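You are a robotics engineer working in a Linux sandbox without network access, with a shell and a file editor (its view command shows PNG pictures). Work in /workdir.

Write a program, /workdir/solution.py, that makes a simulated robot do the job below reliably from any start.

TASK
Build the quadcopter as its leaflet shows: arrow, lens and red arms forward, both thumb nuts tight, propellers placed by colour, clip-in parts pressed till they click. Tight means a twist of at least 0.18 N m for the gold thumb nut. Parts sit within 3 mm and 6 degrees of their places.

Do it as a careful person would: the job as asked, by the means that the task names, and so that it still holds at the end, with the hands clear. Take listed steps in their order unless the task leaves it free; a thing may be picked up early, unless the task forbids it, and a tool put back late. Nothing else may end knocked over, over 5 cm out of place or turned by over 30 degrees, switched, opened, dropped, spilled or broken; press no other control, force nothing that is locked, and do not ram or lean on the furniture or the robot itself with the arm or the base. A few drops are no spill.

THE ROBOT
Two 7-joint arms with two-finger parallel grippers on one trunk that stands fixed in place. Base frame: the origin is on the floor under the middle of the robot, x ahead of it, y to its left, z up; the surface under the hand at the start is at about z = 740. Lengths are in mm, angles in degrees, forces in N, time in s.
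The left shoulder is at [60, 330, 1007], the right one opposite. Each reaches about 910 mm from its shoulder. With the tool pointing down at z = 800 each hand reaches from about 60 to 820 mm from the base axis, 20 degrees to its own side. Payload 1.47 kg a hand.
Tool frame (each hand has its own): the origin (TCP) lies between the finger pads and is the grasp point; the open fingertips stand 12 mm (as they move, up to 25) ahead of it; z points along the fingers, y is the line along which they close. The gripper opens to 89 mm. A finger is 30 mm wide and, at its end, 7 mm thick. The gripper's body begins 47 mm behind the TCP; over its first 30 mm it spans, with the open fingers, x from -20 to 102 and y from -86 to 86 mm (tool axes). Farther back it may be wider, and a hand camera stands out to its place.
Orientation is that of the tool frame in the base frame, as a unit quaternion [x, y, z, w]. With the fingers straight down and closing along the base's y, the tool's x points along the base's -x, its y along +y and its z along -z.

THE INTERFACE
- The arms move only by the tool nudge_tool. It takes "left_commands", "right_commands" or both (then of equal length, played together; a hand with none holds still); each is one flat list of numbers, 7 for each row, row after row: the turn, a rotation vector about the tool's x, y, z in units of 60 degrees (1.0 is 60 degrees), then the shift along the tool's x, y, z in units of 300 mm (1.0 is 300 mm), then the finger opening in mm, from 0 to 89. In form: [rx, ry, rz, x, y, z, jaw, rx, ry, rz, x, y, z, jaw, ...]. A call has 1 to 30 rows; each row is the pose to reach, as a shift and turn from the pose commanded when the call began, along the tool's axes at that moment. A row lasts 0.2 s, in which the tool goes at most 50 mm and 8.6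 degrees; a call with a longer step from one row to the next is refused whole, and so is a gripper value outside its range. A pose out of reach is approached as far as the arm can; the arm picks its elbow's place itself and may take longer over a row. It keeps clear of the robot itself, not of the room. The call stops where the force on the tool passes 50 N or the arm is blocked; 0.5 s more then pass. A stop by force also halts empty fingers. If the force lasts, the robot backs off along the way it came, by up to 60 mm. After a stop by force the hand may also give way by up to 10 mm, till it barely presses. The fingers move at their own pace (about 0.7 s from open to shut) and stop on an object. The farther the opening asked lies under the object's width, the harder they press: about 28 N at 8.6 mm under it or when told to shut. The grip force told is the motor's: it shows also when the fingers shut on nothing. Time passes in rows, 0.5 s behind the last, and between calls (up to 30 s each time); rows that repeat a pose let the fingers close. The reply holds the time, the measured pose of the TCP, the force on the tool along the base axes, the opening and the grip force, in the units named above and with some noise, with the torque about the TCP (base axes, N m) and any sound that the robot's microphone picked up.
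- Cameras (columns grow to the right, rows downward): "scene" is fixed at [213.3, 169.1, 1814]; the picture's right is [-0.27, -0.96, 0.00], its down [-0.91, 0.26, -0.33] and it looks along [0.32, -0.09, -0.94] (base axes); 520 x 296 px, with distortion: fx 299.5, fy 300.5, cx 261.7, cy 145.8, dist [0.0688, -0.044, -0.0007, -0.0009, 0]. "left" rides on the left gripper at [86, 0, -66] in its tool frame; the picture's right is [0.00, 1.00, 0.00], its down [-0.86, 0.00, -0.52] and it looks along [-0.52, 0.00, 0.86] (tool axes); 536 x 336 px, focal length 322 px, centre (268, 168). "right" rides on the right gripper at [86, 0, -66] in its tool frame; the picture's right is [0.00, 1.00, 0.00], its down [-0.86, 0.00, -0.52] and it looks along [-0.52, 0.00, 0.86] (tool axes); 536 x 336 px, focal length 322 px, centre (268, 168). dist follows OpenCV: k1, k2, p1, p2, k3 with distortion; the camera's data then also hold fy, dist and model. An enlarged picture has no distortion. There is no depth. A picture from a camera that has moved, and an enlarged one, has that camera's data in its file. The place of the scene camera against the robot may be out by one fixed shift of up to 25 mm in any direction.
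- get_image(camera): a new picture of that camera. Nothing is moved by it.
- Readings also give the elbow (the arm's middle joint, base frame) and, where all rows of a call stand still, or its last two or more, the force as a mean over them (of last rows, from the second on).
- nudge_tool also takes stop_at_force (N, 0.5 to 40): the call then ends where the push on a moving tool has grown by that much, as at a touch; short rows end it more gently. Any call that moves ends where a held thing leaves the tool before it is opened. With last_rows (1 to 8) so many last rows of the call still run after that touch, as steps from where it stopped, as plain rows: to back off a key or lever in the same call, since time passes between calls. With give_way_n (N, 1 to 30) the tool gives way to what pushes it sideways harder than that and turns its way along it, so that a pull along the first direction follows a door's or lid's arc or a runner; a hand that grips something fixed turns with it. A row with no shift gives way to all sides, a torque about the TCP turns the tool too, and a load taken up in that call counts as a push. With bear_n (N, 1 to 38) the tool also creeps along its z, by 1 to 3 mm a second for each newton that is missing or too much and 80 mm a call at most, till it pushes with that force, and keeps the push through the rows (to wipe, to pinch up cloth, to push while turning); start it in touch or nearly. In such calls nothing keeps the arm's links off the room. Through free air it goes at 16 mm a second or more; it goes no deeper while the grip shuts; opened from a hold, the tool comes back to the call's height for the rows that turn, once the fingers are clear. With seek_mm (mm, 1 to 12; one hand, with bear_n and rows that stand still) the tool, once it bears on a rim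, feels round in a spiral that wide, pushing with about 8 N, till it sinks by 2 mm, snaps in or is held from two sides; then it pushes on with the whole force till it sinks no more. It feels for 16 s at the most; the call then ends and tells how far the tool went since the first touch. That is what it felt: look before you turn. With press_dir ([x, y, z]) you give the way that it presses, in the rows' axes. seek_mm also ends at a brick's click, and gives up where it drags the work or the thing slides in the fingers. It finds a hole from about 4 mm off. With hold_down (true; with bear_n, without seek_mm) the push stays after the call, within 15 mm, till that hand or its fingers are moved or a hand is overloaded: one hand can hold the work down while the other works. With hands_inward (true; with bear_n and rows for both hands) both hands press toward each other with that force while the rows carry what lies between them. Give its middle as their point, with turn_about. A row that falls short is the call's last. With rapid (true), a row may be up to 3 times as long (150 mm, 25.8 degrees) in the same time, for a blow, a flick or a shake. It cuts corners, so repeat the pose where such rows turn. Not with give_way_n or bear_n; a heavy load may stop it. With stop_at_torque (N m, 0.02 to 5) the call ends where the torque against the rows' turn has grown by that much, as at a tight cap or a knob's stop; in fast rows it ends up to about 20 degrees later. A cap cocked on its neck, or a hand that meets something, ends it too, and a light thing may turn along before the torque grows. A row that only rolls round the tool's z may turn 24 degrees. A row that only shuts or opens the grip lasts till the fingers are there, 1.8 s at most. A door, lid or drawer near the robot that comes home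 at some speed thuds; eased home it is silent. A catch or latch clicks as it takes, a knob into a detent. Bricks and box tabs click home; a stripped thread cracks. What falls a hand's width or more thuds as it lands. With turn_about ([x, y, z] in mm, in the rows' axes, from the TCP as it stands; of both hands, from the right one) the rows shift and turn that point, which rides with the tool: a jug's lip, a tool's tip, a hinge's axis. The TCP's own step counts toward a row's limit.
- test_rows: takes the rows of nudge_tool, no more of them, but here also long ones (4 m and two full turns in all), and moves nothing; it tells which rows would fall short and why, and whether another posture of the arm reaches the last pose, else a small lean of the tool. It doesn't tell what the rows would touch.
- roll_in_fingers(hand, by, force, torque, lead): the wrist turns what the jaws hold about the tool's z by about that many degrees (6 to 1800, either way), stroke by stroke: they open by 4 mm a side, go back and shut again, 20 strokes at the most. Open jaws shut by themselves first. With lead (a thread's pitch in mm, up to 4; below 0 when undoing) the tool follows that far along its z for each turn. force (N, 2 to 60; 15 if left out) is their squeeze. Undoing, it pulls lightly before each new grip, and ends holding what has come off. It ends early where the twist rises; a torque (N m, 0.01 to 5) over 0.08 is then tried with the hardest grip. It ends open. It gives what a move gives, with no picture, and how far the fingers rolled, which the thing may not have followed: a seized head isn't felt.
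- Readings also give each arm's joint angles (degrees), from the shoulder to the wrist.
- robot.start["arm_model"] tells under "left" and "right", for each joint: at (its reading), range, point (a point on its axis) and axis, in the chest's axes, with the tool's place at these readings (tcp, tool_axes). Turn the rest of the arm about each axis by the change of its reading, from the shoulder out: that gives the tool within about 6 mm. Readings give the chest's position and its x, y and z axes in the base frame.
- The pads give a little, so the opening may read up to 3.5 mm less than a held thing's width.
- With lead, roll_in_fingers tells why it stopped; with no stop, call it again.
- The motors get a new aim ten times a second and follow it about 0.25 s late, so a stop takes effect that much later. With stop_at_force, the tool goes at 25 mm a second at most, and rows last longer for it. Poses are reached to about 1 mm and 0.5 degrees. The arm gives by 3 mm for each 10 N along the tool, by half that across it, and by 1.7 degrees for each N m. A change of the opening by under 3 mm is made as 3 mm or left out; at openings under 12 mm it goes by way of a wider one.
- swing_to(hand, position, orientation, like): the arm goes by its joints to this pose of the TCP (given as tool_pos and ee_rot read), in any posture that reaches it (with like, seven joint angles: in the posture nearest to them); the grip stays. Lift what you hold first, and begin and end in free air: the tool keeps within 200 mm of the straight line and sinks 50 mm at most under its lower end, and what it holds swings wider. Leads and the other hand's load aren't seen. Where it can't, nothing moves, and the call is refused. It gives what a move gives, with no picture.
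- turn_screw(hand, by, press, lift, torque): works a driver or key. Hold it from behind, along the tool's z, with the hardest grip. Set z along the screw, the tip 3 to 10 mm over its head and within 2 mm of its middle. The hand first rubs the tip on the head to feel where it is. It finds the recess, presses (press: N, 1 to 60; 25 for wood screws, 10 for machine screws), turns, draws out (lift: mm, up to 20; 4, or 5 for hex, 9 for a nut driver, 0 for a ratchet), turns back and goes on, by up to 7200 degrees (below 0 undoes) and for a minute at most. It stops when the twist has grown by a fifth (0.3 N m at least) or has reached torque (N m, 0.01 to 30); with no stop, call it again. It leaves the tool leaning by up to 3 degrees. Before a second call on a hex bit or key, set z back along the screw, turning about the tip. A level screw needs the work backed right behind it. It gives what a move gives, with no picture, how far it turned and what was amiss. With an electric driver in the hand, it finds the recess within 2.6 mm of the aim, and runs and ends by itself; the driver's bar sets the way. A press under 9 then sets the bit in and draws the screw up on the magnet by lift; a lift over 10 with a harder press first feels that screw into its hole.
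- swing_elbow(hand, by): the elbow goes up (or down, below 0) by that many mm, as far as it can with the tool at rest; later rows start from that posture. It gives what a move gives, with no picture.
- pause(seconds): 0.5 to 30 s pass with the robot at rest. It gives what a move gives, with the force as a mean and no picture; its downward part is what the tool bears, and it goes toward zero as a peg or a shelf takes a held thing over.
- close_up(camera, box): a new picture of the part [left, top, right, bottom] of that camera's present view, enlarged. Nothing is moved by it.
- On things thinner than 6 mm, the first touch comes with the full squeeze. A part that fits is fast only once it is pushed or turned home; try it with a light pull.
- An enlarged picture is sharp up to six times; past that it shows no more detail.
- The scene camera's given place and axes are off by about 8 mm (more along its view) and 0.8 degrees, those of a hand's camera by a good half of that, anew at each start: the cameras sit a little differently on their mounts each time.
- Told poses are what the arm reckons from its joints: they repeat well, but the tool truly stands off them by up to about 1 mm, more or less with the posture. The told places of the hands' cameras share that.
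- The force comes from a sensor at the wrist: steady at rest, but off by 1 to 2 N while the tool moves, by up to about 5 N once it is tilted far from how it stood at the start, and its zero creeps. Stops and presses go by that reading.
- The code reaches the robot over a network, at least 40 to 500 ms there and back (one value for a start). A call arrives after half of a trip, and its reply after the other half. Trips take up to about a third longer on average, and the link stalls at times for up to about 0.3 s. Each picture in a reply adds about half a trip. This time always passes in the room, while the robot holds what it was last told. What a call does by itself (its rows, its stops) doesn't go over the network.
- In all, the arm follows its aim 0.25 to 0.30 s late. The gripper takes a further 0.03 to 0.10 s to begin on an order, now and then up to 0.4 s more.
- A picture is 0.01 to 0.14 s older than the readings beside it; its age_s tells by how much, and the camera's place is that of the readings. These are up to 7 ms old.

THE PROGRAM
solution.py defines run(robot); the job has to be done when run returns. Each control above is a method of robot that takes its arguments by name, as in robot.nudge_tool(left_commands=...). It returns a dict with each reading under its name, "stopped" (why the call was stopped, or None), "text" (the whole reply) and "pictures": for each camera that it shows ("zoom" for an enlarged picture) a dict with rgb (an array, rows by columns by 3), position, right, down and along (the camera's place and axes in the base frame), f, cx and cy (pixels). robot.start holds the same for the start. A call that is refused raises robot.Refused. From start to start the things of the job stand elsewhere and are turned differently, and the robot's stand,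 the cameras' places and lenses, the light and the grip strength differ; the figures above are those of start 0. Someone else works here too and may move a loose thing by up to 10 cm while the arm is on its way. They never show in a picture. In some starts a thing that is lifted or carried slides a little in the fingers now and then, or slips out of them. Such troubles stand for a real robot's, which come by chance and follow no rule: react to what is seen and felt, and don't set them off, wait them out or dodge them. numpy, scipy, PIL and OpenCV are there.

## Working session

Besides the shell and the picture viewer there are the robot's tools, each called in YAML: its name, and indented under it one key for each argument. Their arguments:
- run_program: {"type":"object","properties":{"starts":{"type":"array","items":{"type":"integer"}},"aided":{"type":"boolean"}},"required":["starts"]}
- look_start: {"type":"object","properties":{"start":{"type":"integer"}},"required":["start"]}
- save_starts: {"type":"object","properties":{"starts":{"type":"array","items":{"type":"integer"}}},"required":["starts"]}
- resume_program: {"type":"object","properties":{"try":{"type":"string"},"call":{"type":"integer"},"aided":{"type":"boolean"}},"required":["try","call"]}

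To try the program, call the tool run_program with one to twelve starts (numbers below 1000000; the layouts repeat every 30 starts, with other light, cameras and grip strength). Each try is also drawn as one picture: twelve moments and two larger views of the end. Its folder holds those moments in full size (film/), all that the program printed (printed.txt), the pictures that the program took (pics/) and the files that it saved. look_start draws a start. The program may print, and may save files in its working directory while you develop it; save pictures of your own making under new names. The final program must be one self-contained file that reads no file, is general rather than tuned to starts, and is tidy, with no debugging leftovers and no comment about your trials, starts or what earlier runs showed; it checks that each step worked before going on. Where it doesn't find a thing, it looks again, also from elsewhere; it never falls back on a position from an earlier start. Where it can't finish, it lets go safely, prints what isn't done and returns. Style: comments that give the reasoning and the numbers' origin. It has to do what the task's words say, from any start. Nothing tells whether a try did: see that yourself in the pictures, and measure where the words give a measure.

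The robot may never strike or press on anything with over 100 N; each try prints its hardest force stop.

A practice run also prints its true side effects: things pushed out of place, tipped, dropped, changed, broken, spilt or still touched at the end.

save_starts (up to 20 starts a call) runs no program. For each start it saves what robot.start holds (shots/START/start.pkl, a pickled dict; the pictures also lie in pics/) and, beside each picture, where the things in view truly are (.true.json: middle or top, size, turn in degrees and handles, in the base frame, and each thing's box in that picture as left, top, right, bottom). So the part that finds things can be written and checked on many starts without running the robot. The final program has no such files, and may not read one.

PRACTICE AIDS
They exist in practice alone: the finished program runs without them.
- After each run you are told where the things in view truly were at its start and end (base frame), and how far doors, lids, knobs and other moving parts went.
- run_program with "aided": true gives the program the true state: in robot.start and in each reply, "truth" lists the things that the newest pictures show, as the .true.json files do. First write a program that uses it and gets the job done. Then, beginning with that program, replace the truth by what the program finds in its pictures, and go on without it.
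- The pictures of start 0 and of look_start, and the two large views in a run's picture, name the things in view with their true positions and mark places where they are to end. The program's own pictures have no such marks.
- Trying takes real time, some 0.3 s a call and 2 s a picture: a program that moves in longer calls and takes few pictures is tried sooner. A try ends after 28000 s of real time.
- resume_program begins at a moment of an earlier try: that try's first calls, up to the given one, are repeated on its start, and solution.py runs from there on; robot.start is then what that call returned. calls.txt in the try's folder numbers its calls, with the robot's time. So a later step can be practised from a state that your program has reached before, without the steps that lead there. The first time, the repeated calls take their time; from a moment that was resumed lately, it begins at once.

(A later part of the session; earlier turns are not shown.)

```bash
cd /workdir; cat src/d_motion.py src/e_bench.py
```

```text
# ---------------------------------------------------------------------------
# The arms
# ---------------------------------------------------------------------------
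TABLE = 740.0
BENCH_EDGE = 215.0  # x of the bench top's near edge
DOWN = pose(R=np.diag([1.0, -1, -1]))  # fingers down, the camera on the side of +x


class Trouble(Exception):
    """A step went wrong in a way that a fresh look and another try may mend."""


def tool_at(p, yaw, along=-Z):
    """A tool pose: first set fingers down with the camera toward yaw, then leaned to point along."""
    return pose(p) @ swing(-Z, along) @ turn(Z, yaw) @ DOWN


def yaw_of(T):
    return heading((swing(T[:3, 2], -Z) @ T)[:3, 0])


class Linkage:
    """An arm's joints, for telling beforehand which poses it reaches and in what posture."""

    def __init__(self, model, chest):
        self.at, self.range = np.array(model["at"]), np.array(model["range"])
        self.points, self.axes = carry(chest, model["point"]), unit(model["axis"]) @ chest[:3, :3].T
        self.tool = chest @ pose(model["tcp"], Rotation.from_matrix(np.array(model["tool_axes"]).T).as_matrix())
        self.shoulder, self.sense = self.points[0], np.sign(self.axes[0, 2])

    def forward(self, joints):
        """The tool's pose, and its turn and shift for a radian of each joint."""
        R, p, axes, points = np.eye(3), np.zeros(3), [], []
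        for angle, point, axis in zip(np.radians(joints - self.at), self.points, self.axes):
            axes.append(R @ axis)
            points.append(R @ point + p)
            R = R @ cv2.Rodrigues(axis * angle)[0]
            p = points[-1] - R @ point
        T = pose(p, R) @ self.tool
        return T, np.hstack([axes, np.cross(axes, T[:3, 3] - np.array(points))]).T

    def roll(self, T):
        """Nearly the last joint's angle: how far the camera is turned from facing away from the shoulder."""
        return wrap(yaw_of(T) - self.bearing(T))

    def bearing(self, T):
        return heading(carry(T, (0, 0, -250)) - self.shoulder)

    def posture(self, T):
        """Joint angles that reach T with the elbow up and some room to spare, or None."""
        wrist = carry(T, (0, 0, -250)) - self.shoulder
        if norm(wrist) > 725:  # upper arm, forearm and the wrist's offset, all in line
            return None
        wish = np.array([self.sense * self.bearing(T), 20, 0, 100, 0, 80, -self.sense * self.roll(T)])
        freedom = np.array([3, 10, 1, 10, 2, 10, 10.0])  # the third and fifth joints are to stay near 0
        joints, scale = wish.copy(), np.r_[np.full(3, 200.0), np.ones(3)]
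        for step in range(25):
            now, J = self.forward(joints)
            miss = scale * np.r_[twist(T @ inv(now))[:3], T[:3, 3] - now[:3, 3]]
            if norm(miss) < 0.5:
                spare = np.minimum(joints - self.range[:, 0], self.range[:, 1] - joints).min()
                # The arm is straight when the fourth joint is at about 23 degrees.
                return joints if spare > 6 and joints[3] > 30 else None
            J = scale[:, None] * J * freedom
            back = np.radians(wish - joints) / freedom * (0.3 if step < 8 else 0)
            move = np.degrees(freedom * (back + J.T @ np.linalg.solve(J @ J.T + 400 * np.eye(6), miss - J @ back)))
            joints += move * min(1, 30 / np.abs(move).max())
        return None


class Hand:
    """One arm with its camera, and the latest readings of both."""

    def __init__(self, rig, name):
        self.rig, self.name = rig, name
        start = rig.robot.start
        self.side = 1 if name == "left" else -1
        self.arm = Linkage(start["arm_model"][name], pose(start["chest position"], np.array(start["chest axes"]).T))
        self.shoulder, self.roll = self.arm.shoulder, self.arm.roll
        self.correction, self.grey = np.eye(4), np.full(3, 135.0)
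        self.bias = np.zeros(3)
        self.note(start)
        # The readings of the TCP stand off the told place of the camera by a fixed shift.
        self.bias = np.array(start["pictures"][name]["position"]) - (self.tool @ LENS)[:3, 3]
        self.note(start)
        self.jaw, self.load, self.parked = 89.0, None, False

    def note(self, reply):
        turned = Rotation.from_quat(reply[self.name + "_ee_rot"]).as_matrix()
        self.tool = pose(np.array(reply[self.name + "_tool_pos"]) + self.bias, turned)
        self.force = np.array(reply[self.name + "_ft_force"])
        self.opening = reply[self.name + "_opening"]
        self.joints = np.array(reply[self.name + "_joint angles"])

    def line(self, A, B, mm=48.0, degrees=8.3):
        """Poses from A to B. The wrist rolls the way that doesn't pass its end stop."""
        lean = [twist(swing(-Z, T[:3, 2]))[:3] for T in (A, B)]
        spin = wrap(yaw_of(B) - yaw_of(A))
        if abs(spin) > 25:
            spin = self.roll(B) - self.roll(A) + wrap(self.arm.bearing(B) - self.arm.bearing(A))
        count = int(max(norm(B[:3, 3] - A[:3, 3]) / mm, np.hypot(spin, np.degrees(norm(lean[1] - lean[0]))) / degrees)) + 1
        while True:
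            poses = [untwist(np.r_[lean[0] + (lean[1] - lean[0]) * s, A[:3, 3] + (B[:3, 3] - A[:3, 3]) * s])
                     @ turn(Z, yaw_of(A) + spin * s) @ DOWN for s in np.linspace(0, 1, count + 1)]
            if all(gap(a, b)[1] <= degrees for a, b in zip(poses, poses[1:])):
                return poses[1:]
            count += 1

    def rows(self, poses, jaw=None):
        steps = [twist(inv(self.tool) @ T) for T in poses]
        return [float(x) for v in steps for x in (*np.degrees(v[:3]) / 60, *v[3:] / 300, self.jaw if jaw is None else jaw)]

    def nudge(self, poses, **options):
        return self.rig.call("nudge_tool", **{self.name + "_commands": self.rows(poses)}, **options)

    def follow(self, goals, mm=48.0, **options):
        """Goes through the goals in straight lines; ends early where the robot stops a call."""
        poses = [T for A, B in zip([self.tool] + goals, goals) for T in self.line(A, B, mm)]
        while True:
            # A call's rows are counted from its first pose, so it can't hold half a turn.
            count = next((i for i, T in enumerate(poses[:30]) if gap(self.tool, T)[1] > 165), 30)
            reply, poses = self.nudge(poses[:count], **options), poses[count:]
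            if reply["stopped"] or not poses:
                return reply

    def swing_to(self, T, joints):
        quaternion = Rotation.from_matrix(T[:3, :3]).as_quat()
        return self.rig.call("swing_to", hand=self.name, position=(T[:3, 3] - self.bias).tolist(),
                             orientation=quaternion.tolist(), like=joints.tolist())

    def set_jaw(self, jaw):
        self.jaw = float(np.clip(jaw, 0, 89))
        return self.nudge([self.tool])

    def picture(self, points=None, margin=10):
        """A picture, enlarged round these points if they leave room for that."""
        size = self.rig.size
        box = None
        if points is not None:
            local = carry(inv(self.tool @ LENS @ self.correction), points)
            pixels = local[:, :2] / local[:, 2:] * self.rig.focal[self.name] + size / 2
            pad = margin * self.rig.focal[self.name] / local[:, 2].min()
            low, high = np.maximum(pixels.min(0) - pad, 0), np.minimum(pixels.max(0) + pad, size)
            half = max(((high - low) / size).max(), 1 / 5) * size / 2
            middle = np.clip((low + high) / 2, half, size - half)
            if half[0] < 0.45 * size[0]:
                box = [int(v) for v in (*(middle - half), *(middle + half))]
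        if box:
            data = self.rig.call("close_up", camera=self.name, box=box)["pictures"]["zoom"]
        else:
            data = self.rig.call("get_image", camera=self.name)["pictures"][self.name]
        picture = Picture(data, self.correction, self.grey)
        picture.hands = [(fingers(round(self.opening)), picture.tool)]
        return picture


def viewpoint(target, distance, yaw, pitch):
    """The tool pose whose camera faces the target from that far, pitch degrees off straight down."""
    along = carry(turn(Z, yaw) @ turn(Y, pitch), -Z)
    T = turn(Z, yaw) @ turn(Y, pitch - angle_between(LENS[:3, 2], Z)) @ DOWN
    return pose(np.asarray(target) - along * distance - carry(T, LENS[:3, 3])) @ T


class Rig:
    """The robot with its two hands."""

    def __init__(self, robot):
        self.robot, self.time = robot, 0.0
        self.clicks = 0  # how many clips hold: one snaps as it takes, and pops if it comes out again
        pictures = robot.start["pictures"]
        self.size = np.array(pictures["left"]["rgb"].shape[1::-1])
        self.focal = {name: pictures[name]["f"] for name in ("left", "right")}
        self.hands = self.left, self.right = Hand(self, "left"), Hand(self, "right")

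    def other(self, hand):
        return self.right if hand is self.left else self.left

    def call(self, control, **arguments):
        reply = getattr(self.robot, control)(**arguments)
        for line in reply["text"].splitlines():
            if line.startswith("heard"):
                self.clicks += line.count("snap") - line.count("pop")
        if "left_tool_pos" in reply:
            self.time = reply["time"]
            for hand in self.hands:
                hand.note(reply)
        return reply


def calibrate(pictures, shape, T):
    """Finds how the camera truly sits on its mount from several pictures of one still thing.

    Each picture gives the thing's pose before the camera; only the right correction makes them
    all agree on one pose in the room. Returns the correction and that pose.
    """
    correction = np.eye(4)
    mount = stiffness(0.6, (4, 4, 6))  # the stated errors of a hand's camera
    for reaches in ((8, 5, 3, 1.5), (2, 1), (1, 0.7)):
        views = []
        for picture in pictures:
            picture.camera = picture.told @ correction
            fit = fit_pose(shape, T, [picture], stiffness(5, 15), reaches)
            if fit.share > 0.35:
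                # The arm's own reckoning is off by some 0.4 mm and 0.07 degrees from pose to pose.
                spread = np.linalg.inv(fit.information + stiffness(5, 15)) + np.linalg.inv(stiffness(0.07, 0.4))
                views.append((picture.told, inv(picture.camera) @ fit.T, np.linalg.cholesky(np.linalg.inv(spread)).T))

        def misfit(v):
            moved, place = untwist(v[:6]), T @ untwist(v[6:])
            flat = np.r_[place[:2, 2] / np.radians(0.15), (place[2, 3] - TABLE) / 1.5]
            return np.concatenate([root @ twist(inv(told @ moved @ seen) @ place) for told, seen, root in views]
                                  + [np.sqrt(mount) @ v[:6], flat])

        result = least_squares(misfit, np.r_[twist(correction), np.zeros(6)], loss="soft_l1", f_scale=2, x_scale="jac")
        correction, T = untwist(result.x[:6]), T @ untwist(result.x[6:])
    for picture in pictures:
        picture.camera = picture.told @ correction
    return correction, T, len(views), np.sqrt(np.mean(result.fun ** 2))


# ---------------------------------------------------------------------------
# What is known about the bench
# ---------------------------------------------------------------------------
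class Thing:
    def __init__(self, kind, T):
        self.kind, self.T = kind, T
        self.step = self.seat = None  # once it is mounted: by which step, and its pose in the hub's frame
        self.fast = False  # whether it is known to be home: clicked, tight, or down on its seat
        self.rolled = 0.0  # degrees by which a nut has been turned
        self.seen = self.laid = False  # whether it has been seen from near, and laid down by a hand

    @property
    def middle(self):
        return carry(self.T, self.kind.shape.middle)

    @property
    def body(self):
        return self.kind.shape, self.T


class Bench:
    def __init__(self):
        self.level = TABLE
        self.things, self.leaflets = [], []
        self.kept_free = []  # (shape, pose) of places where nothing is to be put down
        self.assembled = None, []
        self.duds = []  # (kind, place) of what looked like a part from afar but not from near

    def all_of(self, kind):
        return [thing for thing in self.things if thing.kind is kind]

    def loose(self, kind):
        return [thing for thing in self.all_of(kind) if thing.seat is None]

    @property
    def hub(self):
        return self.all_of(HUB)[0]

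    def built(self):
        return [thing for thing in self.things if thing.kind is HUB or thing.seat is not None]

    def mounted(self, step):
        return next((thing for thing in self.things if thing.step is step), None)

    def assembly(self):
        """The hub and what is fixed on it, as one kind, and the things that it is made of."""
        things = [thing for thing in self.built() if thing.kind not in PROPELLERS + [NUT]]
        if things != self.assembled[1]:
            solids = [(colour, points if thing.kind is HUB else carry(thing.seat, points))
                      for thing in things for colour, points in thing.kind.shape.solids]
            self.assembled = Kind("quadcopter", solids, "teal", 1, [Z], 1), things
        return self.assembled

    def move_hub(self, T):
        for thing in self.built():
            thing.T = T if thing.kind is HUB else T @ thing.seat

    def bodies(self, *but):
        return [thing.body for thing in self.things if thing not in but] + self.leaflets

    def hiders(self, *but):
        """What may hide a part. Boards lie under the parts, and leaflets behind them."""
        return [thing.body for thing in self.things if thing not in but and thing.kind not in BOARDS]

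    def room(self, shape, T, *but, enough=8.0):
        return room(shape, T, self.bodies(*but), min(enough, lowest(shape, T) - self.level))

    def floor(self, spot):
        """The height of the bench or board at that spot."""
        under = [thing.kind.shape.clearance(carry(inv(thing.T), [(spot[0], spot[1], self.level + 4)]))[0]
                 for thing in self.things if thing.kind in BOARDS]
        return self.level + (8 if min(under, default=1) < 0 else 0)

    def find_leaflets(self, pictures):
        """A leaflet stands on its front edge and leans back by a third of its height."""
        self.leaflets = []
        for picture in pictures:
            pixels = np.dstack(np.meshgrid(*map(np.arange, picture.size)))
            places = picture.on_level(pixels, self.level)
            # They stand behind the work, farther off than the middle of any board.
            mask = ((picture.likeness("paper") > 0.5) & (places[..., 0] > 760)).astype(np.uint8)
            mask = cv2.morphologyEx(mask, cv2.MORPH_CLOSE, np.ones((5, 5), np.uint8))
            for patch in patches(cv2.morphologyEx(mask, cv2.MORPH_OPEN, np.ones((5, 5), np.uint8))):
                x, y, _ = places[patch[:, 1], patch[:, 0]].T
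                if len(patch) > 4000 and np.ptp(x) > 100:
                    front = np.percentile(x, 0.5)
                    # Its foot is made up of the leaning face and, seen from aside, the lower edge of
                    # a side wall. Taking either for the other makes the leaflet too wide.
                    eye, foot = picture.camera[:3, 3], x < front + 30
                    share = (front + (eye[2] - self.level) / 3.3 - eye[0]) / (x + (eye[2] - self.level) / 3.3 - eye[0])
                    spans = y[foot], (eye[1] + (y - eye[1]) * share)[foot]
                    sides = max(span.min() for span in spans), min(span.max() for span in spans)
                    wedge = [(front + back, side, self.level + up) for side in sides
                             for back, up in ((0, 0), (85, 280), (250, 0), (250, 280))]
                    self.leaflets.append((Shape([("paper", wedge)]), np.eye(4)))

    def take_stock(self, pictures, kinds, together=True):
        """Seeks all that is missing of these kinds. Pictures agree only once the cameras are calibrated."""
        for kind in kinds:
            tried, fits = [], []
            while len(self.all_of(kind)) < kind.count:
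                for picture in pictures:
                    picture.blockers = self.hiders()
                for picture in pictures:
                    known = self.bodies() if kind in BOARDS else picture.blockers + self.leaflets
                    hidden = cover(picture, picture.hands, 10) | cover(picture, known, 2)
                    for spot in spots_of(kind, picture, hidden, self.level + 4):
                        done = any(norm(spot - old) < (3 if seen is picture else 12 * good) for old, seen, good in tried)
                        if done or not (BENCH_EDGE < spot[0] < 1000 and abs(spot[1]) < 680):
                            continue
                        views = [picture] + [other for other in pictures
                                             if together and other is not picture and other.shows(other.project(spot)[0], 5)]
                        fit = recognise(kind, views, spot, max(20, 0.8 * kind.shape.radius), self.floor(spot), hidden, kind.rests)
                        tried.append((spot, picture, bool(fit and fit.share > 0.7)))
                        # The two boards differ by no more than 10 mm in width.
                        if fit and kind in BOARDS and any(fit_pose(other.shape, fit.T, views, stiffness(1, 5), (7, 4, 2, 1)).merit
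                                                          > fit.merit for other in BOARDS if other is not kind):
                            continue
                        fits.append(fit)
                fits = [fit for fit in fits if fit and self.believable(kind, fit)]
                if not fits:
                    break
                self.add(kind, max(fits, key=lambda fit: fit.merit))

    def missing(self):
        return [kind for kind in PARTS if len(self.all_of(kind)) < kind.count]

    def fit_built(self, pictures, mm):
        """Fits all that is built as one. It stands flat on the bench: only its place and heading are open."""
        kind, things = self.assembly()
        for picture in pictures:
            picture.blockers = self.hiders(*things)
        T = pose((*self.hub.T[:2, 3], self.level)) @ turn(Z, heading(self.hub.T[:3, 0]))
        fit = fit_pose(kind.shape, T, pictures, stiffness((0.25, 0.25, mm), (mm, mm, 0.8)), (2 * mm, mm, 1, 0.7))
        if fit.share > 0.35:
            self.move_hub(fit.T)
        return fit.share > 0.35

    def refresh(self, pictures):
        """Forgets the loose things that no longer lie as they did, and finds the hub if that has moved."""
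        def showing(thing):
            near = sorted(pictures, key=lambda picture: norm(picture.project(thing.middle)[0] - picture.centre))
            return [picture for picture in near[:3] if picture.shows(picture.project(thing.middle)[0], 5)]

        views = self.all_of(HUB) and showing(self.hub)
        if views and not self.fit_built(views, 3):
            views[0].blockers, kind = [], self.assembly()[0]
            fit = recognise(kind, views[:1], self.hub.middle, 130, self.level, cover(views[0], views[0].hands, 10), [Z])
            if fit and fit.share > 0.35:
                self.move_hub(fit.T)
                self.fit_built(showing(self.hub), 3)
        for thing in [thing for kind in PARTS[1:] for thing in self.loose(kind)]:
            views = showing(thing)
            for picture in views:
                picture.blockers = self.hiders(thing)
            if views and fit_pose(thing.kind.shape, thing.T, views, stiffness(3, 2), (3, 2, 1)).share < 0.45:
                self.things.remove(thing)

    def believable(self, kind, fit):
        middle = carry(fit.T, kind.shape.middle)
        rivals = [thing for thing in self.things if (thing.kind in BOARDS) == (kind in BOARDS)]
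        return (fit.share > 0.4 and fit.matched > 2.5 * kind.shape.radius
                and -20 < lowest(kind.shape, fit.T) - self.level < 60
                and all(norm(middle - thing.middle) > 12 for thing in rivals)
                and all(other is not kind or norm(middle - place) > 15 for other, place in self.duds)
                and room(kind.shape, fit.T, [thing.body for thing in rivals]) > -3.5)

    def add(self, kind, fit):
        T = fit.T
        if kind in BOARDS:
            # A board lies flat, and its outline alone doesn't tell its ends apart: the rails and
            # the mast's holder are at the end away from the robot.
            T = pose((*T[:2, 3], self.level)) @ turn(Z, (heading(T[:3, 0]) + 90) % 180 - 90)
        self.things.append(Thing(kind, T))
        self.things[-1].fit = fit
```

```bash
cd /workdir; cat src/f_plans.py
```

```text
# ---------------------------------------------------------------------------
# Choosing grasps and places
# ---------------------------------------------------------------------------
CLEAR = 115.0  # nothing on the bench stands higher than this, the built mast (97 mm) included
# Height of the TCP over a nut's underside while it is turned: the fingertips then pass 2.5 mm
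# over the battery's frame, which stands 11 mm high.
NUT_GRIP = 13.5 + tip_reach(26)
SWEPT = Shape([("body", prism(circle(100), -46, 25)), ("body", prism(circle(216), -300, -46))])  # by a rolling hand
# The middle lines of the finished quadcopter, in the hub's frame.
SPINE = np.array([carry(turn(Z, a), (r, 0, 0)) for a in range(45, 360, 90) for r in range(0, 151, 15)]
                 + [(0, y, 0) for y in range(-105, 106, 15)])
# Where a fingertip presses, if not on the middle of the top: an arm between its holes, the plate inside its frame.
PRESS_AT = dict.fromkeys(ARMS, (-52, 0))
PRESS_LEVEL = {RED_ARM: 34, WHITE_ARM: 34, PLATE: 3}
MEETING_SPOTS = np.array([(540, 0), (470, 0), (600, 0), (540, 140), (540, -140), (450, 220), (450, -220)])
APPROACH = 55.0  # length of the straight, slow way in to a grasp


class Grasp:
    """A pose of the tool in a part's frame, on one of its pinches."""

    def __init__(self, kind, pinch, T, cost):
        self.kind, self.pinch, self.T, self.cost = kind, pinch, T, cost
        self.shut = whole_hand(round(pinch.width))

    def opening(self, spare):
        return min(89, round(self.pinch.width) + 2 * spare)

    def fits(self):
        """Whether nothing but the pads would touch the part."""
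        return all(room(whole_hand(self.opening(spare)), self.T, [(self.kind.shape, np.eye(4))], 1) > 0.4 for spare in (1, 5))


@functools.lru_cache(maxsize=None)
def grasps_of(kind):
    """All ways to take a kind: each pinch, from all round it, at several depths, either way round."""
    grasps = []
    for pinch in kind.pinches:
        first = -Z if abs(pinch.across[2]) < 0.5 else X
        for angle in np.arange(0, 360, 7.5):
            along = carry(turn(pinch.across, angle), first)
            half = np.abs(along) @ pinch.half
            for overlap in (15, 11.5, 8.7, 6.5, 5):
                if overlap < 2 * half + 7:
                    p = pinch.middle + along * (overlap - half - tip_reach(pinch.width))
                    grasps += [Grasp(kind, pinch, pose(p, np.c_[np.cross(y, along), y, along]),
                                     pinch.cost + 0.05 * max(0, 12 - overlap) ** 2) for y in (pinch.across, -pinch.across)]
    return grasps, np.array([grasp.T for grasp in grasps]), np.array([grasp.cost for grasp in grasps])


def lean_of(T):
    """Degrees by which the fingers of one or many tool poses point away from straight down."""
    return np.degrees(np.arccos(np.clip(-T[..., 2, 2], -1, 1)))


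def lowest_tip(kind, tools):
    """The height of the fingertips' lowest corner for each grasp of a kind, from its tool pose."""
    tips = np.array([tip_reach(grasp.pinch.width) for grasp in grasps_of(kind)[0]])
    return tools[:, 2, 3] + tips * tools[:, 2, 2] - 15 * np.abs(tools[:, 2, 0])


def levelled(kind, T):
    """A round part's pose with its y level, so that one of its pinches closes level."""
    if kind.folds or abs(T[2, 2]) > 0.999:
        return T
    return T @ turn(Z, heading(T[2, :3]))


class Pick:
    """A grasp that a hand can make on a thing where it lies; spare is the gap to each open finger."""

    def __init__(self, hand, thing, grasp, spare, cost):
        self.hand, self.thing, self.grasp, self.spare, self.cost = hand, thing, grasp, spare, cost


class Planner:
    def __init__(self, rig, bench):
        self.rig, self.bench = rig, bench
        self.failed = []  # tool poses at which a grasp has gone wrong

    def above(self, hand, T, bodies):
        """The pose in free air over T, and its posture; bodies are what the tool carries, itself included."""
        rise = max(0, self.bench.level + CLEAR - min(lowest(shape, T @ local) for shape, local in bodies))
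        inward = unit((hand.shoulder - T[:3, 3]) * (1, 1, 0))
        for slant in (0, 0.5, 1, -0.5) if rise else (0,):
            high = pose(rise * (Z + slant * inward)) @ T
            joints = hand.arm.posture(high)
            if joints is not None and all(room(shape, high @ local, self.bench.leaflets) > 5 for shape, local in bodies):
                return high, joints
        return None

    def reaches(self, hand, T, shape):
        """Whether the hand can go to T, back from it along its fingers, and up from either."""
        back = T @ shift(z=-APPROACH)
        return all(hand.arm.posture(P) is not None and self.above(hand, P, [(shape, np.eye(4))]) for P in (T, back))

    def picks(self, thing, hands, extra=0.0, budget=600):
        """The grasps that can be made on a thing, cheapest first. extra is a further cost for each grasp."""
        thing.T = levelled(thing.kind, thing.T)
        grasps, local, cost = grasps_of(thing.kind)
        tools, lean = thing.T @ local, lean_of(thing.T @ local)
        corner = lowest_tip(thing.kind, tools)
        cost = np.where((lean < 80) & (corner > self.bench.floor(thing.middle) - 7), cost + extra + 0.02 * lean, np.inf)
        cost[corner < self.bench.level + 1.5] = np.inf
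        for old in self.failed:
            cost += 2.5 * (np.abs(tools - old)[:, :3] @ (1, 1, 1, 0.1) < 0.6).all(1)
        wrists = tools[:, :3, 3] - 250 * tools[:, :3, 2]
        queue = []
        for hand in hands:
            stretch = norm(wrists - hand.shoulder)
            total = np.where(stretch < 722, cost + stretch / 1000, np.inf)
            queue += [(total[i], len(queue) + i, hand, i) for i in np.flatnonzero(np.isfinite(total))]
        queue = [(total, n, hand, grasps[i]) for n, (total, _, hand, i) in enumerate(queue)]
        heapq.heapify(queue)
        while queue and budget:
            total, n, hand, entry = heapq.heappop(queue)
            if isinstance(entry, Pick):
                yield entry
                continue
            T = thing.T @ entry.T
            if hand.arm.posture(T) is None or not entry.fits:
                continue
            budget -= 1
            least = self.bench.room(entry.shut, T, thing, enough=5)
            for spare in (8, 5, 3) if least > 1.2 else ():
                opened = whole_hand(entry.opening(spare))
                gaps = [self.bench.room(opened, T @ shift(z=-back), thing, enough=5) for back in (0, APPROACH / 2)]
                if min(gaps) > 1.2:
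                    if self.reaches(hand, T, opened):
                        # Tight places and a wrist near its end stop cost more; it waits for its turn again.
                        total += 0.25 * (5 - min(gaps + [least])) + 0.15 * (8 - spare) + abs(hand.roll(T)) / 300
                        heapq.heappush(queue, (total, n, hand, Pick(hand, thing, entry, spare, total)))
                    break

    def can_set(self, hand, T, width, *but, spare=0.8):
        """Whether the hand can let go of something that wide at T."""
        shapes = [whole_hand(min(89, round(width) + wider)) for wider in (0, 8)]
        return (hand.arm.posture(T) is not None and all(self.bench.room(shape, T, *but, enough=2) > spare for shape in shapes)
                and self.reaches(hand, T, shapes[1]))

    def seat_for(self, hand, tool, width, seats, *but, spare=0.8):
        """Of seats that are all right for a part, the one that suits the hand best; tool is in the part's frame."""
        for seat in sorted(seats, key=lambda seat: abs(hand.roll(self.bench.hub.T @ seat @ tool))):
            if self.can_set(hand, self.bench.hub.T @ seat @ tool, width, *but, spare=spare):
                return seat
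        return None

    def mounting_cost(self, step):
        """What each grasp costs when the part is pressed home with it."""
        grasps, local, _ = grasps_of(step.kind)
        lean = lean_of(local)
        firm = np.array([grasp.pinch.firm for grasp in grasps])
        cost = np.where(firm & (lean < step.lean + 1), 0.04 * lean, np.inf)
        if step.kind is MAST:
            # Only a camera on the side of the rod sees the rod's end.
            cost[local[:, 2, 0] > -0.3] = np.inf
        return cost

    def direct(self, thing, step, hands):
        """A pick after which the part can go straight to its seat."""
        for pick in itertools.islice(self.picks(thing, hands, self.mounting_cost(step)), 60):
            if self.seat_for(pick.hand, pick.grasp.T, pick.grasp.pinch.width, step.seats, thing) is not None:
                return pick
        return None

    def free_spots(self, hand, kind, *but):
        """Places on the bare bench with room for a part and the fingers round it, handiest first."""
        others = self.bench.bodies(*but) + self.bench.kept_free
        taken = cKDTree(np.vstack([carry(T, shape.probes)[:, :2] for shape, T in others] + [np.zeros((1, 2))]))
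        spots = np.array([(x, hand.side * y) for x in range(250, 700, 20) for y in range(-200, 520, 20)], float)
        spare = np.minimum(taken.query(spots)[0] - 10, spots[:, 0] - BENCH_EDGE - 15) - kind.shape.radius
        cost = norm(spots - (400, hand.side * 230)) - 5 * np.minimum(spare, 45)
        good = [spots[i] for i in np.argsort(cost) if spare[i] > 5 and self.bench.floor(spots[i]) == self.bench.level]
        chosen = []
        for spot in good:
            if len(chosen) < 4 and all(norm(spot - other) > 70 for other in chosen):
                chosen.append(spot)
        return chosen

    def rest_for(self, hand, thing, tool, width, rests, step=None):
        """Where the hand can lay a part down, if possible so that it can then go straight to its seat."""
        kind, options = thing.kind, []
        for number, up in enumerate(rests):
            if not kind.folds and abs(up[2]) < 0.99:
                # A round part lies on any side: take the one on which the fingers close level.
                side = unit(np.cross(tool[:3, 1], Z))
                sides = [s * side * np.sqrt(1 - up[2] ** 2) + up[2] * Z for s in (-1, 1)] if side.any() else []
            else:
                sides = [up]
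            for up in sides:
                if lean_of(swing(up, Z) @ tool) < 80:
                    for rank, spot in enumerate(self.free_spots(hand, kind, thing)):
                        for yaw in range(0, 360, 30):
                            T = lying(kind, up, yaw, *spot, self.bench.level)
                            options.append((10 * number + rank + abs(hand.roll(T @ tool)) / 180, len(options), T))
        feasible = (T for _, _, T in sorted(options)[:100] if self.can_set(hand, T @ tool, width, thing))
        first, was = None, thing.T
        for T in itertools.islice(feasible, 8 if step else 1):
            first, thing.T = T if first is None else first, T
            onward = step and self.direct(thing, step, self.rig.hands)
            thing.T = was
            if onward:
                return T
        return first

    def relay(self, thing, step, rests):
        """A pick after which the part can be laid down nearby in one of these rests."""
        _, local, _ = grasps_of(thing.kind)
        lean = np.min([lean_of(swing(up, Z) @ local) for up in rests], axis=0)
        extra = np.where(lean < 80, 0.02 * lean, np.inf) if thing.kind is not MAST else 0.0
        for pick in itertools.islice(self.picks(thing, self.rig.hands, extra), 25):
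            if self.rest_for(pick.hand, thing, pick.grasp.T, pick.grasp.pinch.width, rests) is not None:
                return pick
        return None

    def meeting(self, giver, thing, tool, width, step, gap=2.5, worst=np.inf):
        """How the other hand can take a part over: cost, grasp and the part's pose in the air, or None.

        gap is what has to stay between the hands; grasps that cost more than worst aren't tried.
        """
        kind, taker = thing.kind, self.rig.other(giver)
        grasps, local, cost = grasps_of(kind)
        # Failing a grasp that mounts the part, one that lays it down the right way up will do.
        rest = lying(kind, kind.rests[0], 0, 0, 0, 0) @ local
        lays = (lean_of(rest) < 50) & (np.abs(rest[:, 2, 1]) < 0.2) & (lowest_tip(kind, rest) > 1.5)
        cost = cost + np.minimum(self.mounting_cost(step), np.where(lays, 4, np.inf))
        cost[local[:, :3, 2] @ tool[:3, 2] > 0.2] = np.inf
        placed = 0
        for i in np.argsort(cost)[:600]:
            grasp = grasps[i]
            if cost[i] >= worst or placed > 5:
                break
            pairs = ((round(width), grasp.opening(6)), (round(width) + 10, grasp.opening(0)))
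            if all(room(whole_hand(b), grasp.T, [(whole_hand(min(89, a)), tool)], 3) > gap for a, b in pairs) and grasp.fits:
                T, placed = self.meeting_place(giver, tool, taker, grasp.T), placed + 1
                if T is not None:
                    return cost[i], grasp, T
        return None

    def meeting_place(self, giver, given, taker, taken):
        """A pose of the part before the chest at which both hands come from their own sides."""
        left, right = (given, taken) if giver.side > 0 else (taken, given)
        apart, mean = unit(right[:3, 2] - left[:3, 2]), left[:3, 2] + right[:3, 2]
        level = swing(apart, Y)
        # If the part should fall, it is better off beside the quadcopter than on it.
        for x, y in sorted(MEETING_SPOTS, key=lambda spot: -min(220, norm(spot - self.bench.hub.T[:2, 3]))):
            options = []
            for angle in range(0, 360, 20):
                T, postures = shift(x, y, self.bench.level + 260) @ turn(Y, angle) @ level, []
                for (hand, tool), back in itertools.product(((giver, given), (taker, taken)), (0, APPROACH + 60)):
                    postures.append(hand.arm.posture(T @ tool @ shift(z=-back)))
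                    if postures[-1] is None or room(whole_hand(40), T @ tool @ shift(z=-back), self.bench.leaflets) < 8:
                        break
                else:
                    ease = sum(np.abs(joints[[4, 6]]).sum() for joints in postures) / 600 + (T[:3, :3] @ mean)[2]
                    options.append((ease, len(options), T))
            if options:
                return min(options)[2]
        return None

    def handover(self, thing, step):
        """The pick after which the other hand can take the part over best."""
        tried, best, least = set(), None, np.inf
        for pick in itertools.islice(self.picks(thing, self.rig.hands), 300):
            if pick.cost > least:
                break
            grasp = pick.grasp
            alike = (grasp.pinch.width, *np.round([*grasp.pinch.middle, grasp.cost, lean_of(grasp.T) / 30], 0))
            if alike not in tried:
                tried.add(alike)
                meeting = self.meeting(pick.hand, thing, grasp.T, grasp.pinch.width, step, worst=least - pick.cost)
                if meeting:
                    best, least = pick, pick.cost + meeting[0]
        return best

    def steadying(self, turner, nut):
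        """How one hand stands over a nut and the other holds a far motor arm meanwhile: (pose, pick) or None."""
        holder, bench = self.rig.other(turner), self.bench
        # Half-way through its range, the wrist can roll either way.
        over = tool_at(carry(nut.T, (0, 0, NUT_GRIP)), heading(nut.middle - turner.shoulder))
        if not self.reaches(turner, over, whole_hand(40)):
            return None
        options = []
        for arm in (thing for thing in bench.built() if thing.kind in ARMS):
            for grasp in grasps_of(arm.kind)[0]:
                T = arm.T @ grasp.T
                if grasp.pinch.middle[0] > 0 and lean_of(T) < 40 and holder.side * (T[1, 3] - over[1, 3]) > 0:
                    apart = norm(carry(T, (0, 0, -250)) - carry(over, (0, 0, -250)))
                    options.append((grasp.cost + lean_of(T) / 30 - min(apart, 280) / 50, len(options), arm, grasp))
        for cost, _, arm, grasp in sorted(options):
            T = arm.T @ grasp.T
            if (grasp.fits and room(whole_hand(grasp.opening(8)), T, [(SWEPT, over)], 12) > 10
                    and self.can_set(holder, T, grasp.opening(4), arm)):
                return over, Pick(holder, arm, grasp, 8, cost)
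        return None

    def fingertip(self, thing):
        """A hand and its pose for pressing on the middle of a mounted part with shut fingers, or None."""
        top = carry(thing.T, (*PRESS_AT.get(thing.kind, (0, 0)), PRESS_LEVEL.get(thing.kind, thing.kind.shape.high[2])))
        for hand in sorted(self.rig.hands, key=lambda hand: hand.parked):
            for roll in (0, 30, -30, 60, -60, 90, -90):
                T = tool_at(top + Z * tip_reach(0), heading(top - hand.shoulder) + roll)
                if self.bench.room(whole_hand(0), T, thing, enough=2) > 1 and self.reaches(hand, T, whole_hand(0)):
                    return hand, T
        return None

    def in_the_way(self, site):
        """The loose parts that lie where the quadcopter or the fingers beside it will be."""
        spine = cKDTree(carry(site, SPINE)[:, :2])
        return [thing for kind in PARTS[1:] for thing in self.bench.loose(kind)
                if spine.query(carry(thing.T, kind.shape.probes)[:, :2])[0].min() < 38]

    def site(self):
        """Where to build: a pose of the hub at which both hands reach all four motors; None if it may stay."""
        bench, hub = self.bench, self.bench.hub
        motors = SPINE[norm(SPINE) > 149]
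        trees = [(thing, cKDTree(carry(thing.T, thing.kind.shape.probes)[:, :2])) for thing in bench.things if thing is not hub]
        places = [pose((*hub.T[:2, 3], bench.level)) @ turn(Z, heading(hub.T[:3, 0]))]
        places += [shift(x, y, bench.level) @ turn(Z, yaw)
                   for x in range(340, 561, 20) for y in range(-120, 121, 20) for yaw in range(60, 121, 15)]
        points = np.array([carry(T, SPINE)[:, :2] for T in places])
        ends = np.array([carry(T, motors)[:, :2] for T in places])
        stretch = np.max([norm(ends - hand.shoulder[:2]).max(1) for hand in self.rig.hands], axis=0)
        cost = np.where((stretch < 700) & (points[..., 0].min(1) > BENCH_EDGE + 20), stretch / 200, np.inf)
        # With the studs one behind the other, either hand can turn a nut while the other holds an arm.
        cost[0] += -0.5 if abs(hub.T[0, 1]) > 0.85 else np.inf
        for thing, tree in trees:
            distance = tree.query(points)[0].min(1)
            # An arm's motor is 16 mm in radius, and the fingers beside an arm reach out 30 mm.
            cost += np.where(distance < 28, 100, 0) if thing.kind in BOARDS else 3 * (distance < 40) + ramp(distance, 70, 40)
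        best = int(np.argmin(cost))
        return places[best] if best else None
```

```bash
cd /workdir; grep -l seek_mm tools/*.py; cat tools/dbg.py tools/xr.py tools/vf.py tools/off.py tools/pl.sh; ls runs | tail -30
```

```text
# ---- development wrapper: logs and pictures ----
import pickle,re,time,sys,os,traceback
np.set_printoptions(precision=1,suppress=True,linewidth=170)
LOGF=open('log.txt','w'); DEP=[0]; NOW=[0.0,0]; PN=[0]
def log(*a): print('%4.0f'%NOW[0],' '*DEP[0]+' '.join(map(str,a)),file=LOGF,flush=True)
def extra(r):
    return ' | '.join(l[:230] for l in r['text'].split('\n') if not re.match(r'(time|left_|right_|chest|truth|(left|right) joints allow)',l) and l.strip() and 'picture' not in l)
def show(T): return '%s y%.0f t%.0f'%(T[:3,3],heading(T[:3,0]),angle_between(T[:3,2],Z))
def rel(A,B):
    v=twist(inv(A)@B); return 'd%s r%s'%(v[3:],np.degrees(v[:3]))
SN={id(k.shape):k.name for k in PARTS+BOARDS}
def brief(v):
    if isinstance(v,Hand): return v.name
    if isinstance(v,Thing): return '%s@%s'%(v.kind.name,show(v.T))
    if isinstance(v,(Step,Kind)): return v.name
    if isinstance(v,Pick): return 'Pick(%s w%.0f mid%s lean%.0f inpart%.0f roll%.0f spare%d cost%.1f)'%(v.hand.name,v.grasp.pinch.width,v.grasp.pinch.middle,lean_of(v.thing.T@v.grasp.T),lean_of(v.grasp.T),v.hand.roll(v.thing.T@v.grasp.T),v.spare,v.cost)
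    if isinstance(v,np.ndarray) and v.shape==(4,4): return show(v)
    if isinstance(v,Fit): return 'Fit(%.2f)'%v.share
    if isinstance(v,tuple): return '('+', '.join(map(brief,v))+')'
    if isinstance(v,list): return '[%d]'%len(v)
    if isinstance(v,(bool,int,float,str,np.bool_)) or v is None: return str(v)
    return ''
_call=Rig.call
def call(self,control,**k):
    NOW[1]+=1
    try: r=_call(self,control,**k)
    except Exception as e:
        log('#%d'%NOW[1],control,'REFUSED',str(e)[:200]); raise
    NOW[0]=self.time; x=extra(r).replace('the force on the tool changed by as much as was asked; the commanded pose now lies on the row\'s line, as far along as the tool got','touch')
    if x and not x.endswith('touch') and control not in('close_up','get_image'):
        h=self.left if 'left_commands' in k or k.get('hand')=='left' else self.right
        log('#%d'%NOW[1],control,x,'F',h.force,'open',h.opening)
    if 'pictures' in r and r['pictures']: self.lastpic=list(r['pictures'].values())[0]
    return r
Rig.call=call
PICS=[]
_picture=Hand.picture
def picture(self,*a,**k):
    p=_picture(self,*a,**k); PN[0]+=1; p.n=PN[0]; p.drawn=[]
    pickle.dump(dict(data={k:v for k,v in self.rig.lastpic.items() if k!='rgb'},jpg=cv2.imencode('.png',p.raw)[1],correction=self.correction,grey=self.grey,opening=self.opening,hand=self.name),open('p%03d.pkl'%p.n,'wb'))
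    return p
Hand.picture=picture
FITS=open('fits.pkl','wb'); QUIET=[0]
_fit=fit_pose
def pack(bodies): return [(SN.get(id(s)) or s.solids,T) for s,T in bodies]
def fit_pose(shape,T,pictures,prior,reaches=(4,2,1)):
    f=_fit(shape,T,pictures,prior,reaches)
    if not QUIET[0] and not (sys._getframe(1).f_code.co_name=='check_load' and reaches[0]==4):
        log('fit',SN.get(id(shape),'quad'),[p.n for p in pictures],'%.2f/%.0f'%(f.share,f.matched),rel(T,f.T))
        pickle.dump(dict(kind=SN.get(id(shape),'quad'),solids=None if id(shape) in SN else shape.solids,T=T,out=f.T,prior=prior,reaches=reaches,pics=[(p.n,p.camera,pack(p.hands),pack(p.blockers)) for p in pictures]),FITS); FITS.flush()
    return f
def quiet(fn,say=None):
    def w(*a,**k):
        QUIET[0]+=1
        try: r=fn(*a,**k)
        finally: QUIET[0]-=1
        if say and not QUIET[0]: say(a,r)
        return r
    return w
recognise=quiet(recognise,lambda a,r:log('recognise',a[0].name,r and ('%.2f/%.0f'%(r.share,r.matched),show(r.T))))
calibrate=quiet(calibrate,lambda a,r:log('calibrate',[p.n for p in a[0]],rel(np.eye(4),r[0]),show(r[1]),r[2:]))
Bench.take_stock=quiet(Bench.take_stock,lambda a,r:log('stock',[p.n for p in a[1]],'; '.join('%s %s%s'%(t.kind.name,t.middle.round(),'%.2f'%t.fit.share if hasattr(t,'fit') else '') for t in a[0].things if t.seat is None and t.kind in a[2]),'MISSING',[k.name for k in a[2] if len(a[0].all_of(k))<k.count]))
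def traced(cls,name,result=False,inner=False):
    fn=getattr(cls,name)
    def w(self,*a,**k):
        if QUIET[0]: return fn(self,*a,**k)
        t0=time.process_time(); s=name+'('+', '.join(filter(None,map(brief,a)))+')'
        if not result: log(s,'#%d'%NOW[1])
        DEP[0]+=1; QUIET[0]+=inner
        try: r=fn(self,*a,**k)
        except Exception as e:
            if not hasattr(e,'logged'): e.logged=1; log('TROUBLE',e,'in',name, '' if isinstance(e,Trouble) else traceback.format_exc())
            raise
        finally: DEP[0]-=1; QUIET[0]-=inner
        if result: log(name if len(s)>60 else s,'->',brief(r),'%.1fs'%(time.process_time()-t0) if time.process_time()-t0>1 else '')
        return r
    setattr(cls,name,w)
for n in ('locate','take','put_down','hand_over','insert','settle_hub','look_again','tighten','press_on','empty_hands','mount','get_to_know'):
    if hasattr(Builder,n): traced(Builder,n)
for n in ('relay','handover','site','meeting','steadying'): traced(Planner,n,True,True)
def snapshot(b,name):
    rig=b.rig
    st=dict(start={k:v for k,v in rig.robot.start.items() if k not in('pictures','text','truth')},calls=NOW[1],clicks=rig.clicks,
        hands={h.name:(h.correction,h.grey,h.parked) for h in rig.hands},level=b.bench.level,leaflets=[s.solids for s,_ in b.bench.leaflets],
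        things=[(t.kind.name,{k:(STEPS.index(v) if k=='step' and v else v) for k,v in t.__dict__.items() if k not in('kind','fit')}) for t in b.bench.things],kept=pack(b.bench.kept_free))
    st['start']['pictures']={k:dict(v,rgb=v['rgb'][:,:,:0]) for k,v in rig.robot.start['pictures'].items()}
    pickle.dump(st,open(name+'.pkl','wb'))
KN={k.name:k for k in PARTS+BOARDS}
class Fake:
    def __init__(s,robot,start): s.r=robot; s.start=start
    def __getattr__(s,n): return getattr(s.r,n)
def restore(robot,f):
    st=pickle.load(open(f,'rb')); b=Builder(Fake(robot,st['start'])); NOW[1]=st['calls']; b.rig.clicks=st.get('clicks',0); b.ready=True
    if robot is not None: b.rig.call('pause',seconds=.5)
    for h in b.rig.hands: h.correction,h.grey,h.parked=st['hands'][h.name]; h.jaw=h.opening
    b.bench.level=st['level']; b.bench.leaflets=[(Shape(s),np.eye(4)) for s in st['leaflets']]
    b.bench.kept_free=[(KN[n].shape,T) for n,T in st['kept']]
    for n,d in st['things']:
        t=Thing(KN[n],None); t.__dict__.update(d); t.step=None if t.step is None else STEPS[t.step]; b.bench.things.append(t)
    return b
_mount=Builder.mount
def mount(self,step):
    snapshot(self,'s%02d_%d'%(STEPS.index(step),NOW[1])); return _mount(self,step)
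Builder.mount=mount
_settle=Builder.settle_hub
def settle(self):
    snapshot(self,'s_hub_%d'%NOW[1]); return _settle(self)
Builder.settle_hub=settle
_again=Builder.look_again
def again(self):
    snapshot(self,'s_look_%d'%NOW[1]); return _again(self)
Builder.look_again=again
def print(*a,**k):
    if k.get('file'): return __builtins__['print'](*a,**k) if isinstance(__builtins__,dict) else __builtins__.print(*a,**k)
    sys.stdout.write('%.0f '%NOW[0]+' '.join(map(str,a))+'\n')
class Done(BaseException): pass
def slow_push(self,hand,home,force,rim=np.inf):
    zero,clicks=hand.force,self.rig.clicks; T0=hand.load.T.copy(); hub0=self.bench.hub.T.copy()
    print('grasp',show(inv(T0)),'open',hand.opening)
    for i in range(26):
        load,height=hand.force-zero,hand.tool[2,3]-home
        if height<8:
            QUIET[0]+=1; p=hand.picture(); self.check_load(hand,p); QUIET[0]-=1
            print('h%.1f'%height,'F',load,'inhand',rel(T0,hand.load.T),p.n)
        if self.rig.clicks>clicks or height<-4.5 or load[2]>25: break
        hand.nudge([shift(z=-1.5)@hand.tool]*2)
    print('click',self.rig.clicks-clicks,height)
    raise Done
def run(robot):
    Builder.push=slow_push
    b=restore(robot,'/workdir/runs/018_start106/s00_52.pkl')
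    try: b.mount(STEPS[0])
    except Done: pass
# vf.py RUNDIR PICNUM[:kindprefix]... [-r refit] [-s scale] [-c cols] [-n no overlay]: shows the last fit that used each picture
import sys; sys.path.insert(0,'/workdir/tools')
from dev import *
S=load_src(); KN={k.name:k for k in S['PARTS']+S['BOARDS']}
def pic(run,n):
    d=pk('%s/p%03d.pkl'%(run,n)); data=dict(d['data'],rgb=cv2.imdecode(np.frombuffer(d['jpg'],np.uint8),1))
    p=S['Picture'](data,d['correction'],d['grey']); p.n=n; p.hands=[(S['fingers'](round(d['opening'])),p.tool)]; return p
def unpack(L): return [(KN[s].shape if isinstance(s,str) else S['Shape'](s),T) for s,T in L]
def fits(run):
    f=open(run+'/fits.pkl','rb'); L=[]
    while True:
        try: L.append(pickle.load(f))
        except Exception: return L
def pics_of(run,F):
    L=[]
    for n,cam,hands,bl in F['pics']:
        p=pic(run,n); p.camera=cam; p.hands=unpack(hands); p.blockers=unpack(bl); L.append(p)
    return L
def rel(A,B):
    v=S['twist'](S['inv'](A)@B); return 'd%s r%s'%(v[3:].round(1),np.degrees(v[:3]).round(1))
def rundir(r): return r if os.path.isdir(r) else glob.glob('/workdir/runs/'+r.replace('_','_start') if '_' in r else '/workdir/runs/'+r+'*')[0]
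if __name__=='__main__':
    a=sys.argv[1:]; opt=lambda k,d:(lambda i:(a.pop(i),float(a.pop(i)))[1])(a.index(k)) if k in a else d
    flag=lambda k:(a.remove(k) or True) if k in a else False
    sc=opt('-s',1.4); cols=int(opt('-c',2)); refit=flag('-r'); no=flag('-n')
    run=rundir(a[0]); FS=fits(run); ims=[]
    for w in a[1:]:
        n,_,k=w.partition(':'); n=int(n)
        c=[F for F in FS if n in [q[0] for q in F['pics']] and F['kind'].startswith(k)]
        if not c or no: p=pic(run,n); ims.append(draw(S,p,[],sc)); continue
        F=c[0 if refit else -1]; P=pics_of(run,F); T=F['out']; sh=KN[F['kind']].shape if F['kind'] in KN else S['Shape'](F['solids'])
        if refit:
            f=S['fit_pose'](sh,F['T'],P,F['prior'],F['reaches']); T=f.T; print(n,F['kind'],'%.2f/%.0f'%(f.share,f.matched),rel(F['T'],T))
        ims.append(draw(S,[p for p in P if p.n==n][0],[(sh,T)],sc,1.5))
    grid(ims,cols)
# offline harness: exec solution (dev build) in a scratch dir
import os,sys,glob,subprocess
os.environ['OMP_NUM_THREADS']='1'
os.makedirs('/tmp/off',exist_ok=True); os.chdir('/tmp/off')
G={}
for f in sorted(glob.glob('/workdir/src/*.py'))+['/workdir/tools/dbg.py']:
    exec(compile(open(f).read(),f,'exec'),G)
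G['print']=print
globals().update({k:v for k,v in G.items() if not k.startswith('__')})
#!/bin/bash
# pl.sh RUN_START PATTERN [n]: compact log from the first line that matches
d=$(ls -d /workdir/runs/${1/_/_start}); awk -v pat="$2" '$0 ~ pat {p=1} p' $d/log.txt | grep -E "mount|take\(|insert|PUSH|heard|press_on|fit [A-Za-z ]* \[[0-9]*\]|TROUBLE|stopped|put_down|hand_over|ROLL" | head -${3:-14} | sed 's/  */ /g; s/\[ /[/g; s/ \]/]/g' | python3 -c "
import sys,re
for l in sys.stdin:
    if 'PUSH' in l:
        w=l.split(); o=[]; 
        for x in w:
            if ':' in x and o and ':' in o[-1] and abs(float(x.split(':')[0])-float(o[-1].split(':')[0].lstrip('~')))<.25 and abs(int(x.split(':')[1]))<2: o[-1]='~'+o[-1].lstrip('~')
            else: o.append(x)
        l=' '.join(o)
    print(l.rstrip()[:230])"
007_start7
007_start8
007_start9
008_start0
009_start1
010_start1
011_start24
012_start11
012_start13
012_start2
012_start3
012_start5
012_start7
013_start24
014_start24
015_start24
016_start24
017_start60
017_start62
017_start67
017_start69
018_start101
018_start102
018_start106
018_start115
018_start90
018_start92
018_start93
018_start97
019_start106
```

```bash
cd /workdir; cat runs/019_start106/printed.txt | cut -c1-260 | head -70; ls runs/019_start106 runs/019_start106/pics
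```

```text
143 grasp [ 0.8  0.1 40.9] y0 t170 open 31.9
145 h7.6 F [ 0.   0.  -0.1] inhand d[0.8 0.2 4.4] r[0.1 4.4 0.2] 6
147 h6.4 F [ 0.   0.1 -0.1] inhand d[2.5 0.1 8. ] r[0.3 9.8 0. ] 7
149 h4.4 F [ 0.   0.  -0.3] inhand d[ 3.8  0.4 10.9] r[0.4 9.8 0.1] 8
151 h3.0 F [ 0.   0.  -0.2] inhand d[ 4.2  0.5 11.8] r[0.5 9.3 0.1] 9
152 h2.0 F [ 0.   0.1 -0.2] inhand d[3.3 0.  8.4] r[ 0.8  8.7 -0.1] 10
154 h-0.1 F [ 0.   0.1 -0.1] inhand d[3.2 0.  8.1] r[ 0.9  8.5 -0.1] 11
156 h-1.1 F [ 0.   0.  -0.1] inhand d[3.1 0.1 8. ] r[ 1.1  8.3 -0.1] 12
157 h-1.5 F [-1.  -0.9  4.2] inhand d[3.1 0.2 7.9] r[ 1.2  8.3 -0.2] 13
159 h-1.5 F [-0.4 -0.9  6.1] inhand d[3.  0.1 7.7] r[ 1.3  8.  -0.2] 14
160 h-1.5 F [-1.  -1.5  8.2] inhand d[2.9 0.2 7.6] r[ 1.4  8.  -0.3] 15
162 h-1.7 F [-2.1 -2.6 12.7] inhand d[2.9 0.2 7.5] r[ 1.6  8.  -0.4] 16
164 h-1.7 F [-2.8 -3.5 15.3] inhand d[2.9 0.3 7.5] r[ 1.7  8.1 -0.4] 17
165 h-2.4 F [-3.5 -4.1 18.1] inhand d[2.8 0.3 7.6] r[ 1.8  7.5 -0.5] 18
167 h-3.7 F [-4.7 -3.  18.6] inhand d[2.7 0.3 7.9] r[ 1.9  6.2 -0.5] 19
168 h-4.8 F [-3.4 -2.5 18.1] inhand d[2.4 0.3 8.3] r[ 2.   5.7 -0.4] 20
168 click 0 -4.833735885679175
runs/019_start106:
calls.txt
film
film.png
fits.pkl
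log.txt
p001.pkl
p002.pkl
p003.pkl
p004.pkl
p005.pkl
p006.pkl
p007.pkl
p008.pkl
p009.pkl
p010.pkl
p011.pkl
p012.pkl
p013.pkl
p014.pkl
p015.pkl
p016.pkl
p017.pkl
p018.pkl
p019.pkl
p020.pkl
pics
printed.txt
s00_53.pkl
solution.py

runs/019_start106/pics:
068_zoom.json
068_zoom.png
072_zoom.json
072_zoom.png
076_zoom.json
076_zoom.png
081_zoom.json
081_zoom.png
087_zoom.json
087_zoom.png
091_right.json
091_right.png
095_right.json
095_right.png
097_right.json
097_right.png
100_right.json
100_right.png
102_right.json
102_right.png
104_right.json
104_right.png
106_right.json
106_right.png
108_right.json
108_right.png
111_right.json
111_right.png
113_right.json
113_right.png
115_right.json
115_right.png
117_right.json
117_right.png
119_right.json
119_right.png
121_right.json
121_right.png
124_right.json
124_right.png
126_right.json
126_right.png
```

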